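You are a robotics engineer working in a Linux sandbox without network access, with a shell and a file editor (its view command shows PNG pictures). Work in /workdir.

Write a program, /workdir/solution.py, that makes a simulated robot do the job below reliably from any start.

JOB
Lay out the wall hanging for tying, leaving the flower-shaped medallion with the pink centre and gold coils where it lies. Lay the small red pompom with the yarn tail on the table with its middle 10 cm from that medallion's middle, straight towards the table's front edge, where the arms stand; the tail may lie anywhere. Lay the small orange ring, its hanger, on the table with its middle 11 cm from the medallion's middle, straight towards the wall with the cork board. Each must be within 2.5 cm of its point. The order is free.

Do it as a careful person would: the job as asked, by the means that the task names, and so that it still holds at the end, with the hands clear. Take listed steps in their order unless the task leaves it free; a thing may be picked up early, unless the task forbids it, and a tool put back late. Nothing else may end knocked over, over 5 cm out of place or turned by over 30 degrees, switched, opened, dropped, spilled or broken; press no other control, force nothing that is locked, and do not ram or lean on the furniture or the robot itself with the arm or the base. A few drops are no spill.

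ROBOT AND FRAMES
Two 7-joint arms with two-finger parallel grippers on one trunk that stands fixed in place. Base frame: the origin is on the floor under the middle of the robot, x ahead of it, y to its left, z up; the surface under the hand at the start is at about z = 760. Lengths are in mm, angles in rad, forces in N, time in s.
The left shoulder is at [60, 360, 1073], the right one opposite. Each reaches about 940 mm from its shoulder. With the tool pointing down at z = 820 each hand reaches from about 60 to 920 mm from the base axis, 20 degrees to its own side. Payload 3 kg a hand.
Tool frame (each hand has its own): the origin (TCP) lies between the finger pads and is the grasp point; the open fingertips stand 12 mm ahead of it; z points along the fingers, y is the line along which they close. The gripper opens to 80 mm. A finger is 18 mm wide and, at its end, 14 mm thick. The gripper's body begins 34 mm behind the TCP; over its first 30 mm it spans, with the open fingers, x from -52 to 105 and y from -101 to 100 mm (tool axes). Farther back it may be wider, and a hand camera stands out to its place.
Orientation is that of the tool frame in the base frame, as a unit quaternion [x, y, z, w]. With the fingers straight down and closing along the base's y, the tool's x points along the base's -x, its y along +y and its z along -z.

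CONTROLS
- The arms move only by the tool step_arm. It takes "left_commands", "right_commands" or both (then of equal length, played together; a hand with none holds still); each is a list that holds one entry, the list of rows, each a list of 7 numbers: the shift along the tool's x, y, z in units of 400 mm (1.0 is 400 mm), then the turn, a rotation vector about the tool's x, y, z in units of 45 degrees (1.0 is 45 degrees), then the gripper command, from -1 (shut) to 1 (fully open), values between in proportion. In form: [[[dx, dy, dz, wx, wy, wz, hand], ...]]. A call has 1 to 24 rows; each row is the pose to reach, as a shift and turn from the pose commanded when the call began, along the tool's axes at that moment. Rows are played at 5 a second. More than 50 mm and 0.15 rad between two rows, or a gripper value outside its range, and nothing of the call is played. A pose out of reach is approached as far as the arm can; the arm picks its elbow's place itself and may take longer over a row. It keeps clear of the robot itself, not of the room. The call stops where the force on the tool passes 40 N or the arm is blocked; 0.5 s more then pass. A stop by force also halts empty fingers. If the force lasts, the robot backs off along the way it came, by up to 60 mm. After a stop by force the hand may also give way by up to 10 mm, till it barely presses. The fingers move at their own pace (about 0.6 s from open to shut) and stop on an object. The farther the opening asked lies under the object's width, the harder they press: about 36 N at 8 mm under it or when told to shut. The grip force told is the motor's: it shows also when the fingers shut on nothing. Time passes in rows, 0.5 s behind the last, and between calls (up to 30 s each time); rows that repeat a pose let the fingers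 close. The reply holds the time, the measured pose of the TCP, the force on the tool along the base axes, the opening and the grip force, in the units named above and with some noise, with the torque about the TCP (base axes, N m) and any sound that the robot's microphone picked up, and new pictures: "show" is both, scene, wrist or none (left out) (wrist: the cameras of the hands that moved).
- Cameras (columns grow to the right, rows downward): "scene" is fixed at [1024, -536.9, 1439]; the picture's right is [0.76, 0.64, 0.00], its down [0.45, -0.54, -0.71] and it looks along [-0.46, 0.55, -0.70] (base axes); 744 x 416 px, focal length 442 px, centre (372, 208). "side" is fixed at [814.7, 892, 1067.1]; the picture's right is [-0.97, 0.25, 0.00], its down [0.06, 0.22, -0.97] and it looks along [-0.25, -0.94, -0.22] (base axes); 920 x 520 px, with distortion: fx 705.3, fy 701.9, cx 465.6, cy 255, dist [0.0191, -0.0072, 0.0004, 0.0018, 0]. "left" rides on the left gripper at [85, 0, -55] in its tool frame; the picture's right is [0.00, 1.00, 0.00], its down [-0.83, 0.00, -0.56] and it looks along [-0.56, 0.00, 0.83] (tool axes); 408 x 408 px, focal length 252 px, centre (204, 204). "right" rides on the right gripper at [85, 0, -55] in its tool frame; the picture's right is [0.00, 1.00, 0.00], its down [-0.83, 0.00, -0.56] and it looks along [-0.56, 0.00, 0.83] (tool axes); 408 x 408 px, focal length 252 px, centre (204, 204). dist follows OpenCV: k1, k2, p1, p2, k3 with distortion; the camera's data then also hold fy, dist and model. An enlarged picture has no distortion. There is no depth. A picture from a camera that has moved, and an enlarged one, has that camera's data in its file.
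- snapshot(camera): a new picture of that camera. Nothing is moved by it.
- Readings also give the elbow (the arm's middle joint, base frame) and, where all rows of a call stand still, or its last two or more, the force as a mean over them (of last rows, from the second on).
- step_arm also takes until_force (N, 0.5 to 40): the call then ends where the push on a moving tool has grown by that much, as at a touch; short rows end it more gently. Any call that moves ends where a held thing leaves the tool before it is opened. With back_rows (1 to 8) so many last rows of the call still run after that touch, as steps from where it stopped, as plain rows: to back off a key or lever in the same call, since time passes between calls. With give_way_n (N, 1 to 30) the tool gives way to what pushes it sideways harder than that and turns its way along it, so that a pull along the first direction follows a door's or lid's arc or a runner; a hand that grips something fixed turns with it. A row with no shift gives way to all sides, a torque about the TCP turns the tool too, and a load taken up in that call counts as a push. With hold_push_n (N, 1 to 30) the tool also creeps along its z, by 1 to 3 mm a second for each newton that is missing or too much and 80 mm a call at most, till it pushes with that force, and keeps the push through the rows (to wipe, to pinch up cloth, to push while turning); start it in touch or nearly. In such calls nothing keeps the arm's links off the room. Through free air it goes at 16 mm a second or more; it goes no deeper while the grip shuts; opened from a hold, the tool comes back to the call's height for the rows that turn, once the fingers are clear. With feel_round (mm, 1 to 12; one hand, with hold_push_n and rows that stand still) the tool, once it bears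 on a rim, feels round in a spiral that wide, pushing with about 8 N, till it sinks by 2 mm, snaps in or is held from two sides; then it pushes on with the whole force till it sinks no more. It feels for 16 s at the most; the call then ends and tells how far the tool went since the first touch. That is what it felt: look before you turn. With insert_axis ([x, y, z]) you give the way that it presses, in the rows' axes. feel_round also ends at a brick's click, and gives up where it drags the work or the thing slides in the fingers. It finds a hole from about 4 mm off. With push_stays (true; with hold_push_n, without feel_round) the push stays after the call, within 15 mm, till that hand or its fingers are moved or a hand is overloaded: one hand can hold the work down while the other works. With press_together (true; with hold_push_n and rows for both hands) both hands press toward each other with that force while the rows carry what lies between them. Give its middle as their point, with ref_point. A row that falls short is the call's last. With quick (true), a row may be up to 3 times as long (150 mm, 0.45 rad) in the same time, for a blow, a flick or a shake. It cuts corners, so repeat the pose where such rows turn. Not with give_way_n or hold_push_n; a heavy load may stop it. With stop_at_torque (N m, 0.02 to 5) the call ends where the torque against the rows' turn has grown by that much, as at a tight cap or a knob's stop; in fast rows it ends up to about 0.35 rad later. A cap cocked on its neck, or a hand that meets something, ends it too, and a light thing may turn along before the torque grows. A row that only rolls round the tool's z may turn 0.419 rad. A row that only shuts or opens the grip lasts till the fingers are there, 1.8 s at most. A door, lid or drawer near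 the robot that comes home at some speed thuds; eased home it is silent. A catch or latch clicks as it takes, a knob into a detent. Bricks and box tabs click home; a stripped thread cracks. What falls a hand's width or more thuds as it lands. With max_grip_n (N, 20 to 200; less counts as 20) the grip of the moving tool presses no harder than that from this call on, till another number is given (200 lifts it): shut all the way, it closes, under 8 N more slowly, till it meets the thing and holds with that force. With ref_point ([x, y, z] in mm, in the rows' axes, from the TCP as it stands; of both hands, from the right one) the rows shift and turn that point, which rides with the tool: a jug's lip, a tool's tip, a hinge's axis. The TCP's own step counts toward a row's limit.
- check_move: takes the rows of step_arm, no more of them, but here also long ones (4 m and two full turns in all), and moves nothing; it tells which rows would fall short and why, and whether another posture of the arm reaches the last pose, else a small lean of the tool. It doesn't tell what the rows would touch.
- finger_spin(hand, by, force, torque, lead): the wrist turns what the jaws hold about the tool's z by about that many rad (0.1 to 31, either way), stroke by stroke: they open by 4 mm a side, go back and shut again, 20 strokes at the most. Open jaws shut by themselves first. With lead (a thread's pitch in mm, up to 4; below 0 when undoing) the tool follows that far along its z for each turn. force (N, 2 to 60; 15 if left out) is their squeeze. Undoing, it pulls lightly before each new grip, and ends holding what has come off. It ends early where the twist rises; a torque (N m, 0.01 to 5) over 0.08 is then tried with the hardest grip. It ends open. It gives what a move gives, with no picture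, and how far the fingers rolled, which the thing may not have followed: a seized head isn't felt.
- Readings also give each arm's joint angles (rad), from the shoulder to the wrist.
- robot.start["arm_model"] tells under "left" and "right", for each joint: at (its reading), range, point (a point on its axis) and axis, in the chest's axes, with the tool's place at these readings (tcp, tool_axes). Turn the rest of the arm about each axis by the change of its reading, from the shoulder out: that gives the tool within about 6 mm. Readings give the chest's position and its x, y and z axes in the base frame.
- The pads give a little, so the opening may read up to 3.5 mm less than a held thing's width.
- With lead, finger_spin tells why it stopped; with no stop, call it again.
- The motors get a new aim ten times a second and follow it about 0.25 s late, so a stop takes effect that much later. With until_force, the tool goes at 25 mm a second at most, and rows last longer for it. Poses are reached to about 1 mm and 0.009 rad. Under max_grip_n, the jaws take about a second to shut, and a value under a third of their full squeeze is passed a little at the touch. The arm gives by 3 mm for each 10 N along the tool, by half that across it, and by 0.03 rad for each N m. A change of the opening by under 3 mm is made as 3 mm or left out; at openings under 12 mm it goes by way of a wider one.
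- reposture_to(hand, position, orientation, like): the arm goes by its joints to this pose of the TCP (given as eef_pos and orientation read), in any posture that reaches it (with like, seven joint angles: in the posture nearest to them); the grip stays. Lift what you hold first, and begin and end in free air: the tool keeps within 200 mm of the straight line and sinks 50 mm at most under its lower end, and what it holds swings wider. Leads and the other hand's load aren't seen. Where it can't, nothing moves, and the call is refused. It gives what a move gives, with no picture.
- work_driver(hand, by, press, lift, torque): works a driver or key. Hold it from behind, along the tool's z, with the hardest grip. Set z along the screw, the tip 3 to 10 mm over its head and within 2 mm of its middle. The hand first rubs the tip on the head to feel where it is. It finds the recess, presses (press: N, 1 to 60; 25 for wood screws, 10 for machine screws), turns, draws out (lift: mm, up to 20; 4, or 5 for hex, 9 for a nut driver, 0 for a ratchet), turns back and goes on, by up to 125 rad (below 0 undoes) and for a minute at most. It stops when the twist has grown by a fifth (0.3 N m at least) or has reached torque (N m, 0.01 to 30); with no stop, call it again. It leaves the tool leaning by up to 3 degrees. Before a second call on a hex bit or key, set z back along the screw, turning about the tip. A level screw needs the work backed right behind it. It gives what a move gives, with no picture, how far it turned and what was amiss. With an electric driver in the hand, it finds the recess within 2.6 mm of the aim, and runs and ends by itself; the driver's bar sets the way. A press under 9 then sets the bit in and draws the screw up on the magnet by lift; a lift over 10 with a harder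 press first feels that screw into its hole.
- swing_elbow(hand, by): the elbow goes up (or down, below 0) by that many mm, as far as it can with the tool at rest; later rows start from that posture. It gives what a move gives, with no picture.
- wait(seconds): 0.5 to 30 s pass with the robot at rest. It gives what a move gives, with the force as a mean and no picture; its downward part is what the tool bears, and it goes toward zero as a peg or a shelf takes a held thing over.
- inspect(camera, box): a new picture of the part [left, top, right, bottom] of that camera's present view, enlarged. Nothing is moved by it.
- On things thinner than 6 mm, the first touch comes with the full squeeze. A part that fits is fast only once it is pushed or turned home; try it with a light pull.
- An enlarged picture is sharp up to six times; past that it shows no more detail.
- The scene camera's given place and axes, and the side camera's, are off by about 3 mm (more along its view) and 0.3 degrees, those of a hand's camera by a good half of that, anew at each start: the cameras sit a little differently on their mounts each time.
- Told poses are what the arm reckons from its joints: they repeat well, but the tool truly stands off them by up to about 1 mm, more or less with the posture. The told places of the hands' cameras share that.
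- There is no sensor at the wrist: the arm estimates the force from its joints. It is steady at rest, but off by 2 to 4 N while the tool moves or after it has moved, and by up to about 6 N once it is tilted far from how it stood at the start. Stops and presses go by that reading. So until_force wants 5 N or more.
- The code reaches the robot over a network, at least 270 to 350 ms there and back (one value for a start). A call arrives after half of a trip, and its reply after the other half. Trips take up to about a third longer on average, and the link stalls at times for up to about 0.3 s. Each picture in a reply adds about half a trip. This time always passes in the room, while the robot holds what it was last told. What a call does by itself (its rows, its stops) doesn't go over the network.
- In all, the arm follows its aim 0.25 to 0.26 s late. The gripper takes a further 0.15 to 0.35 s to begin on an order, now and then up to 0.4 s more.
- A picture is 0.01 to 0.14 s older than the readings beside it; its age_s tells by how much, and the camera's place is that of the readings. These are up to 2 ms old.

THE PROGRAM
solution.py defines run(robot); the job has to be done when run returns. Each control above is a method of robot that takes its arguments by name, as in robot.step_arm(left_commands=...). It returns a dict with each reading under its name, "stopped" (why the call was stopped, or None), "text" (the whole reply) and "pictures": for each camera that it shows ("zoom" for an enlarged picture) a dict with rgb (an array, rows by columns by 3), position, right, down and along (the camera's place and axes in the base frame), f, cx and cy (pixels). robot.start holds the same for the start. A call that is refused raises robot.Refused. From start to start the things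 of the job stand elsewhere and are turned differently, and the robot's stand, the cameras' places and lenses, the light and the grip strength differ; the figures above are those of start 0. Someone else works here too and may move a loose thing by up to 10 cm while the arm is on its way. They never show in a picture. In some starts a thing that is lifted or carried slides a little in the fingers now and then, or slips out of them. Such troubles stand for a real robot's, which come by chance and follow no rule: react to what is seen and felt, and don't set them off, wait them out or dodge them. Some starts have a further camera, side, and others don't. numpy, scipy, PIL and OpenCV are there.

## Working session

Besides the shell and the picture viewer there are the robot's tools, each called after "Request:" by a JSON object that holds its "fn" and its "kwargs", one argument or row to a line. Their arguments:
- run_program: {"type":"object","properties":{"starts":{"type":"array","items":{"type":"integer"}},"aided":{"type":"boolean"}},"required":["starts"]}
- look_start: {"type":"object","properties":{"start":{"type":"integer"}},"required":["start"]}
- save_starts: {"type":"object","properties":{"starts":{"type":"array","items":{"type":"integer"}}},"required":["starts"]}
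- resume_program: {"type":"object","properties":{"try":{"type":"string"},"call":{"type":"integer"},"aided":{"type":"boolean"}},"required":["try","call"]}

Start 0 reads:
time: 0.0
left_eef_pos: [520.6, 260.5, 970.0]
left_orientation: [0.0, 1.0, 0.0, 0.0]
left_force: [0.0, 0.0, 0.0]
left_ft_torque: [0.0, 0.0, 0.0]
left_width: 79.9
left_gripper_force: 0.0
left_joint angles: [0.103, -0.082, 0.108, 2.452, 0.014, 0.771, 0.202]
left_elbow: [115.0, 344.8, 1395.0]
right_eef_pos: [538.7, -222.0, 980.8]
right_orientation: [0.001, 1.0, 0.0, 0.0]
right_force: [0.0, 0.0, 0.0]
right_ft_torque: [0.0, 0.0, 0.0]
right_width: 79.9
right_gripper_force: 0.0
right_joint angles: [0.209, -0.026, 0.072, 2.353, 0.002, 0.813, 0.281]
right_elbow: [131.0, -339.0, 1391.0]
chest position: [-0.0, -0.1, 1073.0]
chest axes: [[1.0, -0.0002, 0.0], [0.0002, 1.0, 0.0], [0.0, 0.0, 1.0]]
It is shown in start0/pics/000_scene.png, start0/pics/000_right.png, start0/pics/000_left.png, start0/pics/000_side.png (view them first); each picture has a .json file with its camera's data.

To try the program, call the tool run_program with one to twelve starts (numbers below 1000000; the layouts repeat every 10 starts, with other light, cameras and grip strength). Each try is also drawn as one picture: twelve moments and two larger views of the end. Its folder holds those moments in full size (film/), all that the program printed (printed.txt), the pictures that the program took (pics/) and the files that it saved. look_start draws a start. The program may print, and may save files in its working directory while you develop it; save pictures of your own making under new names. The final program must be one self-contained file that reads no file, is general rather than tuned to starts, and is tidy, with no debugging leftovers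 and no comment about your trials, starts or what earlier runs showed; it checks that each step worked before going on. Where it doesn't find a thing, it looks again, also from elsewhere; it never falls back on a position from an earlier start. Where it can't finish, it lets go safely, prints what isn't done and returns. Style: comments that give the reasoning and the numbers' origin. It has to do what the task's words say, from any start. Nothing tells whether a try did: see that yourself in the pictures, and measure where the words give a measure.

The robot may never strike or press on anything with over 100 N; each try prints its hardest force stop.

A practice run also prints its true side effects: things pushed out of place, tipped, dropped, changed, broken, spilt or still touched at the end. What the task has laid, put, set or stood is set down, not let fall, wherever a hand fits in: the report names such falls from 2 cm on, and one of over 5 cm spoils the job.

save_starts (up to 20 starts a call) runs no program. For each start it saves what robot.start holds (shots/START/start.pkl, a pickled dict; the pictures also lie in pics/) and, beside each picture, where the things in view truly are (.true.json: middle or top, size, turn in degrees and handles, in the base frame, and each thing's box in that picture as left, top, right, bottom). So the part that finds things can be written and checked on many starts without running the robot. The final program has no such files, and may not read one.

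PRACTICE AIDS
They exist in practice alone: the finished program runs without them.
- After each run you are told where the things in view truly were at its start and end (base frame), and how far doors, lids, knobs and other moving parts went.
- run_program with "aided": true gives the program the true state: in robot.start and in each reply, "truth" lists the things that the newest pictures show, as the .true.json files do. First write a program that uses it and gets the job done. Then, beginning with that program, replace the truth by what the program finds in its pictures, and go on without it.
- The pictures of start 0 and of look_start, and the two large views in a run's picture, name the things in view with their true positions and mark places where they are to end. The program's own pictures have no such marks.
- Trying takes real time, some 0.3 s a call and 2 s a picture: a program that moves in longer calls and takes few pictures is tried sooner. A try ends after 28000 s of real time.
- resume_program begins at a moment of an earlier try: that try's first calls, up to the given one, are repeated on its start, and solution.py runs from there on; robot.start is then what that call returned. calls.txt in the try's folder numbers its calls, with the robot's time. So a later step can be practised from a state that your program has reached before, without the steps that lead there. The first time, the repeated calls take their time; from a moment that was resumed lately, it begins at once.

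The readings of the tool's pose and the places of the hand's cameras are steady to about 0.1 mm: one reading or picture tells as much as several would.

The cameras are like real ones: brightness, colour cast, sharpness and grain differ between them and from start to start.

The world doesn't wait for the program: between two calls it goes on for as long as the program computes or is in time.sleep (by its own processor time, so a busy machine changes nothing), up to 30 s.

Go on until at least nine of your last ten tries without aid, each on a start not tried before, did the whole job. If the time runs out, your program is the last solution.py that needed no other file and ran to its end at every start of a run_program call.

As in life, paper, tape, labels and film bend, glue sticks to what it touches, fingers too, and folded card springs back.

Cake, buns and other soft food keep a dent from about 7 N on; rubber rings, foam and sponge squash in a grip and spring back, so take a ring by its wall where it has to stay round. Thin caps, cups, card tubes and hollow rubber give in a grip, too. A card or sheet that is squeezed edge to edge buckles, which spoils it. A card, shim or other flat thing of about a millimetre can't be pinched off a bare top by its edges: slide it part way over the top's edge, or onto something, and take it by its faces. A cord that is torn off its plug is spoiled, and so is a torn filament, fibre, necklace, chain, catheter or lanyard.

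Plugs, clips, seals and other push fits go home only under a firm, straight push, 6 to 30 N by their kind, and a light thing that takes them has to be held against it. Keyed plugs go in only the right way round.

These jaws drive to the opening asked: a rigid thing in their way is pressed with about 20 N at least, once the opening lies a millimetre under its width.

```bash
cd /workdir; ls -laR . | head -50; cat start0/pics/*.json; nproc; python3 -c "import cv2,scipy,numpy;print(cv2.__version__,scipy.__version__,numpy.__version__)"; pip list 2>/dev/null
```

```text
.:
total 16
drwxr-xr-x  4 agent agent 4096 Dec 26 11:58 .
drwxr-xr-x 22 root  root  4096 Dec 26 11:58 ..
drwxr-xr-x  2 agent agent 4096 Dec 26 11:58 pics
drwxr-xr-x  3 agent agent 4096 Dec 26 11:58 start0

./pics:
total 8
drwxr-xr-x 2 agent agent 4096 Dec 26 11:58 .
drwxr-xr-x 4 agent agent 4096 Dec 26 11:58 ..

./start0:
total 12
drwxr-xr-x 3 agent agent 4096 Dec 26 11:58 .
drwxr-xr-x 4 agent agent 4096 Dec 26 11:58 ..
drwxr-xr-x 2 agent agent 4096 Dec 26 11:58 pics

./start0/pics:
total 1512
drwxr-xr-x 2 agent agent   4096 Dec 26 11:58 .
drwxr-xr-x 3 agent agent   4096 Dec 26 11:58 ..
-rw-r--r-- 1 agent agent    194 Jan  1  1970 000_left.json
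-rw-r--r-- 1 agent agent 194723 Jan  1  1970 000_left.png
-rw-r--r-- 1 agent agent    194 Jan  1  1970 000_right.json
-rw-r--r-- 1 agent agent 196376 Jan  1  1970 000_right.png
-rw-r--r-- 1 agent agent    197 Jan  1  1970 000_scene.json
-rw-r--r-- 1 agent agent 543998 Jan  1  1970 000_scene.png
-rw-r--r-- 1 agent agent    271 Jan  1  1970 000_side.json
-rw-r--r-- 1 agent agent 581777 Jan  1  1970 000_side.png
{"position": [435.1, 260.0, 1025.4], "right": [0.0021, 1.0, 0.0005], "down": [0.8266, -0.0019, 0.5628], "along": [0.5628, -0.0007, -0.8266], "f": 252.4, "cx": 204.0, "cy": 204.0, "age_s": 0.031}{"position": [453.6, -222.1, 1036.0], "right": [0.004, 1.0, 0.0011], "down": [0.8264, -0.0039, 0.5631], "along": [0.5631, -0.0014, -0.8264], "f": 252.4, "cx": 204.0, "cy": 204.0, "age_s": 0.036}{"position": [1024.0, -536.9, 1439.0], "right": [0.7644, 0.6447, 0.0], "down": [0.4516, -0.5354, -0.7137], "along": [-0.4602, 0.5456, -0.7004], "f": 441.9, "cx": 372.0, "cy": 208.0, "age_s": 0.054}{"position": [814.7, 892.0, 1067.1], "right": [-0.9673, 0.2535, 0.0], "down": [0.057, 0.2175, -0.9744], "along": [-0.247, -0.9426, -0.2248], "f": 705.3, "cx": 465.6, "cy": 255.0, "fy": 701.9, "dist": [0.0191, -0.0072, 0.0004, 0.0018, 0], "model": "radial", "age_s": 0.04}2
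4.12.0 1.16.1 2.3.5
```

View /workdir/start0/pics/000_scene.png

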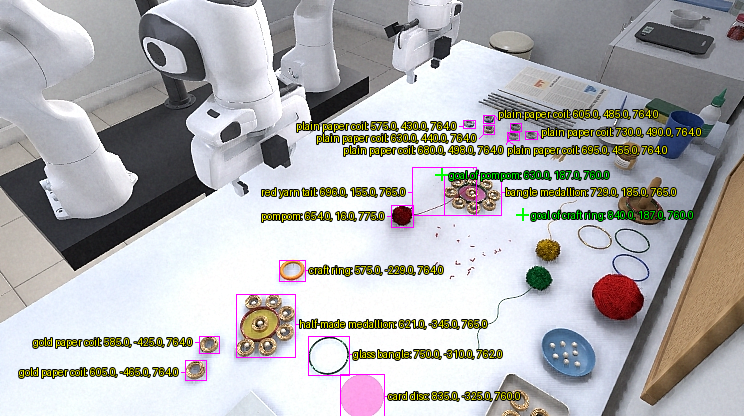

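View /workdir/start0/pics/000_right.png

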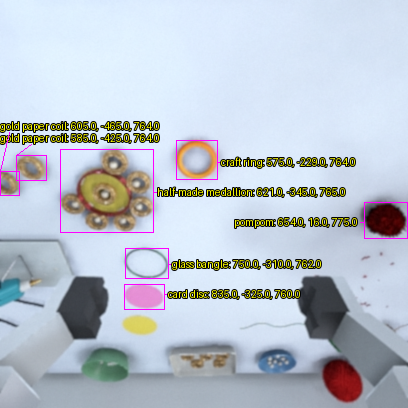

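View /workdir/start0/pics/000_left.png

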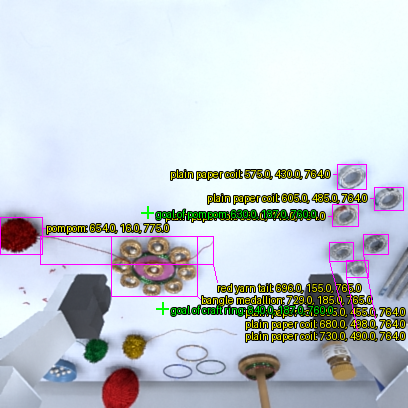

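View /workdir/start0/pics/000_side.png

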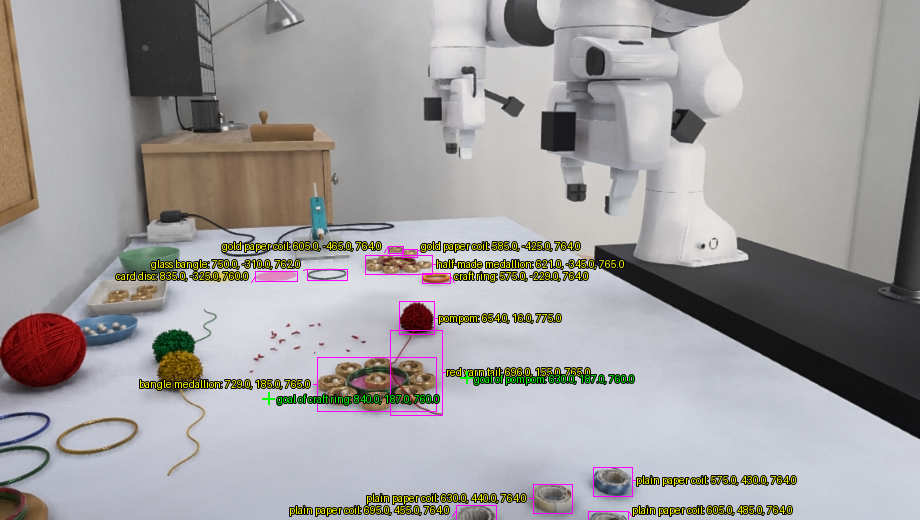

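Request:
{"fn": "save_starts", "kwargs": {
  "starts": [0,1,2,3,4,5,6,7,8,9,10,11,12,13,14,15,16,17,18,19]
}}

```text
shots/0: start.pkl, pics/000_scene.true.json, pics/000_right.true.json, pics/000_left.true.json, pics/000_side.true.json
shots/1: start.pkl, pics/000_scene.true.json, pics/000_right.true.json, pics/000_left.true.json, pics/000_side.true.json
shots/2: start.pkl, pics/000_scene.true.json, pics/000_right.true.json, pics/000_left.true.json, pics/000_side.true.json
shots/3: start.pkl, pics/000_scene.true.json, pics/000_right.true.json, pics/000_left.true.json, pics/000_side.true.json
shots/4: start.pkl, pics/000_scene.true.json, pics/000_right.true.json, pics/000_left.true.json, pics/000_side.true.json
shots/5: start.pkl, pics/000_scene.true.json, pics/000_right.true.json, pics/000_left.true.json, pics/000_side.true.json
shots/6: start.pkl, pics/000_scene.true.json, pics/000_right.true.json, pics/000_left.true.json, pics/000_side.true.json
shots/7: start.pkl, pics/000_scene.true.json, pics/000_right.true.json, pics/000_left.true.json, pics/000_side.true.json
shots/8: start.pkl, pics/000_scene.true.json, pics/000_right.true.json, pics/000_left.true.json, pics/000_side.true.json
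shots/9: start.pkl, pics/000_scene.true.json, pics/000_right.true.json, pics/000_left.true.json, pics/000_side.true.json
shots/10: start.pkl, pics/000_scene.true.json, pics/000_right.true.json, pics/000_left.true.json, pics/000_side.true.json
shots/11: start.pkl, pics/000_scene.true.json, pics/000_right.true.json, pics/000_left.true.json, pics/000_side.true.json
shots/12: start.pkl, pics/000_scene.true.json, pics/000_right.true.json, pics/000_left.true.json, pics/000_side.true.json
shots/13: start.pkl, pics/000_scene.true.json, pics/000_right.true.json, pics/000_left.true.json, pics/000_side.true.json
shots/14: start.pkl, pics/000_scene.true.json, pics/000_right.true.json, pics/000_left.true.json, pics/000_side.true.json
shots/15: start.pkl, pics/000_scene.true.json, pics/000_right.true.json, pics/000_left.true.json, pics/000_side.true.json
shots/16: start.pkl, pics/000_scene.true.json, pics/000_right.true.json, pics/000_left.true.json, pics/000_side.true.json
shots/17: start.pkl, pics/000_scene.true.json, pics/000_right.true.json, pics/000_left.true.json, pics/000_side.true.json
shots/18: start.pkl, pics/000_scene.true.json, pics/000_right.true.json, pics/000_left.true.json, pics/000_side.true.json
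shots/19: start.pkl, pics/000_scene.true.json, pics/000_right.true.json, pics/000_left.true.json, pics/000_side.true.json
```

```bash
cd /workdir; ls shots/0 shots/0/pics; cat shots/0/pics/000_scene.true.json; echo; python3 -c "
import pickle
d=pickle.load(open('shots/0/start.pkl','rb'))
for k,v in d.items():
    if k=='pictures':
        for c,p in v.items(): print(c,{a:(b if a!='rgb' else b.shape) for a,b in p.items()})
    else: print(k,repr(v))
"
```

```text
shots/0:
pics
start.pkl

shots/0/pics:
000_left.json
000_left.png
000_left.true.json
000_right.json
000_right.png
000_right.true.json
000_scene.json
000_scene.png
000_scene.true.json
000_side.json
000_side.png
000_side.true.json
{"time_s": 0.0, "things": [{"name": "pompom", "centre": [654.0, 16.0, 775.0], "corners": [[673.0, 12.0, 777.0], [660.0, 35.0, 778.0], [636.0, 21.0, 780.0], [654.0, -2.0, 773.0]], "top_z": 792.0, "box": [391, 205, 413, 227]}, {"name": "craft table", "top": [705.0, 50.0, 760.0], "size": [600.0, 340.0], "yaw": -90.0}, {"name": "craft ring", "centre": [575.0, -229.0, 764.0], "size": [49.0, 48.0, 7.0], "yaw": -20.0, "tilt": 0, "foot_top_z": [760.0, 767.0], "box": [279, 260, 305, 281]}, {"name": "half-made medallion", "centre": [621.0, -345.0, 765.0], "size": [121.0, 118.0, 10.0], "yaw": -90.0, "tilt": 0, "foot_top_z": [760.0, 770.0], "box": [236, 294, 295, 357]}, {"name": "plain paper coil", "centre": [575.0, 430.0, 764.0], "size": [30.0, 29.0, 8.0], "yaw": 62.0, "tilt": 0, "foot_top_z": [760.0, 768.0], "box": [463, 120, 475, 128]}, {"name": "red yarn tail", "centre": [696.0, 155.0, 765.0], "corners": [[700.0, 251.0, 764.0], [678.0, 272.0, 761.0], [660.0, 35.0, 767.0], [660.0, 35.0, 767.0]], "top_z": 770.0, "box": [412, 167, 476, 215]}, {"name": "plain paper coil", "centre": [630.0, 440.0, 764.0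], "size": [30.0, 29.0, 8.0], "yaw": -20.0, "tilt": 0, "foot_top_z": [760.0, 768.0], "box": [483, 125, 494, 134]}, {"name": "gold paper coil", "centre": [585.0, -425.0, 764.0], "size": [30.0, 29.0, 8.0], "yaw": -10.0, "tilt": 0, "foot_top_z": [760.0, 768.0], "box": [199, 336, 219, 353]}, {"name": "bangle medallion", "centre": [729.0, 185.0, 765.0], "size": [127.0, 124.0, 10.0], "yaw": -90.0, "tilt": 0, "foot_top_z": [760.0, 770.0], "box": [444, 175, 501, 215]}, {"name": "plain paper coil", "centre": [605.0, 485.0, 764.0], "size": [30.0, 29.0, 8.0], "yaw": -157.0, "tilt": 0, "foot_top_z": [760.0, 768.0], "box": [483, 115, 494, 123]}, {"name": "glass bangle", "centre": [750.0, -310.0, 762.0], "size": [68.0, 68.0, 3.0], "yaw": -25.0, "tilt": 0, "foot_top_z": [760.0, 763.0], "box": [308, 336, 349, 375]}, {"name": "plain paper coil", "centre": [695.0, 455.0, 764.0], "size": [30.0, 29.0, 8.0], "yaw": 3.0, "tilt": 0, "foot_top_z": [760.0, 768.0], "box": [507, 132, 519, 140]}, {"name": "gold paper coil", "centre": [605.0, -465.0, 764.0], "size": [30.0, 29.0, 8.0], "yaw": -42.0, "tilt": 0, "foot_top_z": [760.0, 768.0], "box": [185, 360, 206, 380]}, {"name": "plain paper coil", "centre": [680.0, 498.0, 764.0], "size": [30.0, 29.0, 8.0], "yaw": -24.0, "tilt": 0, "foot_top_z": [760.0, 768.0], "box": [510, 123, 521, 131]}, {"name": "plain paper coil", "centre": [730.0, 490.0, 764.0], "size": [30.0, 29.0, 8.0], "yaw": -3.0, "tilt": 0, "foot_top_z": [760.0, 768.0], "box": [525, 131, 537, 139]}, {"name": "card disc", "centre": [835.0, -325.0, 760.0], "size": [68.0, 68.0, 1.0], "yaw": -90.0, "tilt": 0, "foot_top_z": [760.0, 761.0], "box": [340, 374, 384, 416]}]}
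stopped None
text 'time: 0.0\nleft_eef_pos: [520.6, 260.5, 970.0]\nleft_orientation: [0.0, 1.0, 0.0, 0.0]\nleft_force: [0.0, 0.0, 0.0]\nleft_ft_torque: [0.0, 0.0, 0.0]\nleft_width: 79.9\nleft_gripper_force: 0.0\nleft_joint angles: [0.103, -0.082, 0.108, 2.452, 0.014, 0.771, 0.202]\nleft_elbow: [115.0, 344.8, 1395.0]\nright_eef_pos: [538.7, -222.0, 980.8]\nright_orientation: [0.001, 1.0, 0.0, 0.0]\nright_force: [0.0, 0.0, 0.0]\nright_ft_torque: [0.0, 0.0, 0.0]\nright_width: 79.9\nright_gripper_force: 0.0\nright_joint angles: [0.209, -0.026, 0.072, 2.353, 0.002, 0.813, 0.281]\nright_elbow: [131.0, -339.0, 1391.0]\nchest position: [-0.0, -0.1, 1073.0]\nchest axes: [[1.0, -0.0002, 0.0], [0.0002, 1.0, 0.0], [0.0, 0.0, 1.0]]'
time 0.0
left_eef_pos [520.6, 260.5, 970.0]
left_orientation [0.0, 1.0, 0.0, 0.0]
left_force [0.0, 0.0, 0.0]
left_ft_torque [0.0, 0.0, 0.0]
left_width 79.9
left_gripper_force 0.0
left_joint angles [0.103, -0.082, 0.108, 2.452, 0.014, 0.771, 0.202]
left_elbow [115.0, 344.8, 1395.0]
right_eef_pos [538.7, -222.0, 980.8]
right_orientation [0.001, 1.0, 0.0, 0.0]
right_force [0.0, 0.0, 0.0]
right_ft_torque [0.0, 0.0, 0.0]
right_width 79.9
right_gripper_force 0.0
right_joint angles [0.209, -0.026, 0.072, 2.353, 0.002, 0.813, 0.281]
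right_elbow [131.0, -339.0, 1391.0]
chest position [-0.0, -0.1, 1073.0]
chest axes [[1.0, -0.0002, 0.0], [0.0002, 1.0, 0.0], [0.0, 0.0, 1.0]]
scene {'position': array([1024. , -536.9, 1439. ]), 'right': array([0.7644, 0.6447, 0.    ]), 'down': array([ 0.4516, -0.5354, -0.7137]), 'along': array([-0.4602,  0.5456, -0.7004]), 'f': 441.9, 'cx': 372.0, 'cy': 208.0, 'age_s': 0.054, 'rgb': (416, 744, 3)}
right {'position': array([ 453.6, -222.1, 1036. ]), 'right': array([0.004 , 1.    , 0.0011]), 'down': array([ 0.8264, -0.0039,  0.5631]), 'along': array([ 0.5631, -0.0014, -0.8264]), 'f': 252.4, 'cx': 204.0, 'cy': 204.0, 'age_s': 0.036, 'rgb': (408, 408, 3)}
left {'position': array([ 435.1,  260. , 1025.4]), 'right': array([2.1e-03, 1.0e+00, 5.0e-04]), 'down': array([ 0.8266, -0.0019,  0.5628]), 'along': array([ 5.628e-01, -7.000e-04, -8.266e-01]), 'f': 252.4, 'cx': 204.0, 'cy': 204.0, 'age_s': 0.031, 'rgb': (408, 408, 3)}
side {'position': array([ 814.7,  892. , 1067.1]), 'right': array([-0.9673,  0.2535,  0.    ]), 'down': array([ 0.057 ,  0.2175, -0.9744]), 'along': array([-0.247 , -0.9426, -0.2248]), 'f': 705.3, 'cx': 465.6, 'cy': 255.0, 'fy': 701.9, 'dist': array([ 0.0191, -0.0072,  0.0004,  0.0018,  0.    ]), 'model': 'radial', 'age_s': 0.04, 'rgb': (520, 920, 3)}
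arm_model {'left': {'at': [0.10367, -0.08238, 0.10908, 2.45236, 0.01344, 0.77074, 0.20316], 'range': [[-2.86234, 2.86234], [-1.72788, 1.72788], [-2.86234, 2.86234], [0.10472, 3.03687], [-2.86234, 2.86234], [-0.57596, 3.12414], [-3.64774, 2.07694]], 'point': [[60.0, 360.0, 0.0], [60.0, 360.0, 0.0], [34.1, 362.7, 314.9], [114.5, 345.3, 321.7], [434.3, 278.3, 103.8], [434.3, 278.3, 103.8], [520.6, 260.6, -3.1]], 'axis': [[0.0, 0.0, -1.0], [0.1035, 0.9946, 0.0], [0.0819, -0.0085, -0.9966], [0.2108, 0.9775, 0.009], [-0.6827, 0.1406, 0.7171], [0.2013, 0.9795, -0.0005], [-0.0003, 0.0005, 1.0]], 'slides': [False, False, False, False, False, False, False], 'tcp': [520.6, 260.5, -103.1], 'tool_axes': [[-1.0, -0.0004, -0.0003], [-0.0004, 1.0, -0.0005], [0.0003, -0.0005, -1.0]]}, 'right': {'at': [0.21031, -0.02653, 0.07069, 2.3534, 0.00227, 0.8142, 0.28082], 'range': [[-2.86234, 2.86234], [-1.72788, 1.72788], [-2.86234, 2.86234], [0.10472, 3.03687], [-2.86234, 2.86234], [-0.57596, 3.12414], [-3.64774, 2.07694]], 'point': [[60.0, -360.0, 0.0], [60.0, -360.0, 0.0], [51.8, -361.8, 315.9], [131.0, -338.9, 318.1], [453.9, -246.1, 114.6], [453.9, -246.1, 114.6], [538.6, -221.8, 7.7]], 'axis': [[0.0, 0.0, 1.0], [-0.2088, 0.978, 0.0], [-0.026, -0.0056, 0.9996], [-0.2773, 0.9608, -0.0019], [0.6994, 0.2005, -0.6861], [-0.2758, 0.9612, -0.0003], [0.0006, -0.0001, -1.0]], 'slides': [False, False, False, False, False, False, False], 'tcp': [538.6, -221.8, -92.3], 'tool_axes': [[-1.0, 0.0014, -0.0006], [0.0014, 1.0, -0.0001], [0.0006, -0.0001, -1.0]]}}
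```

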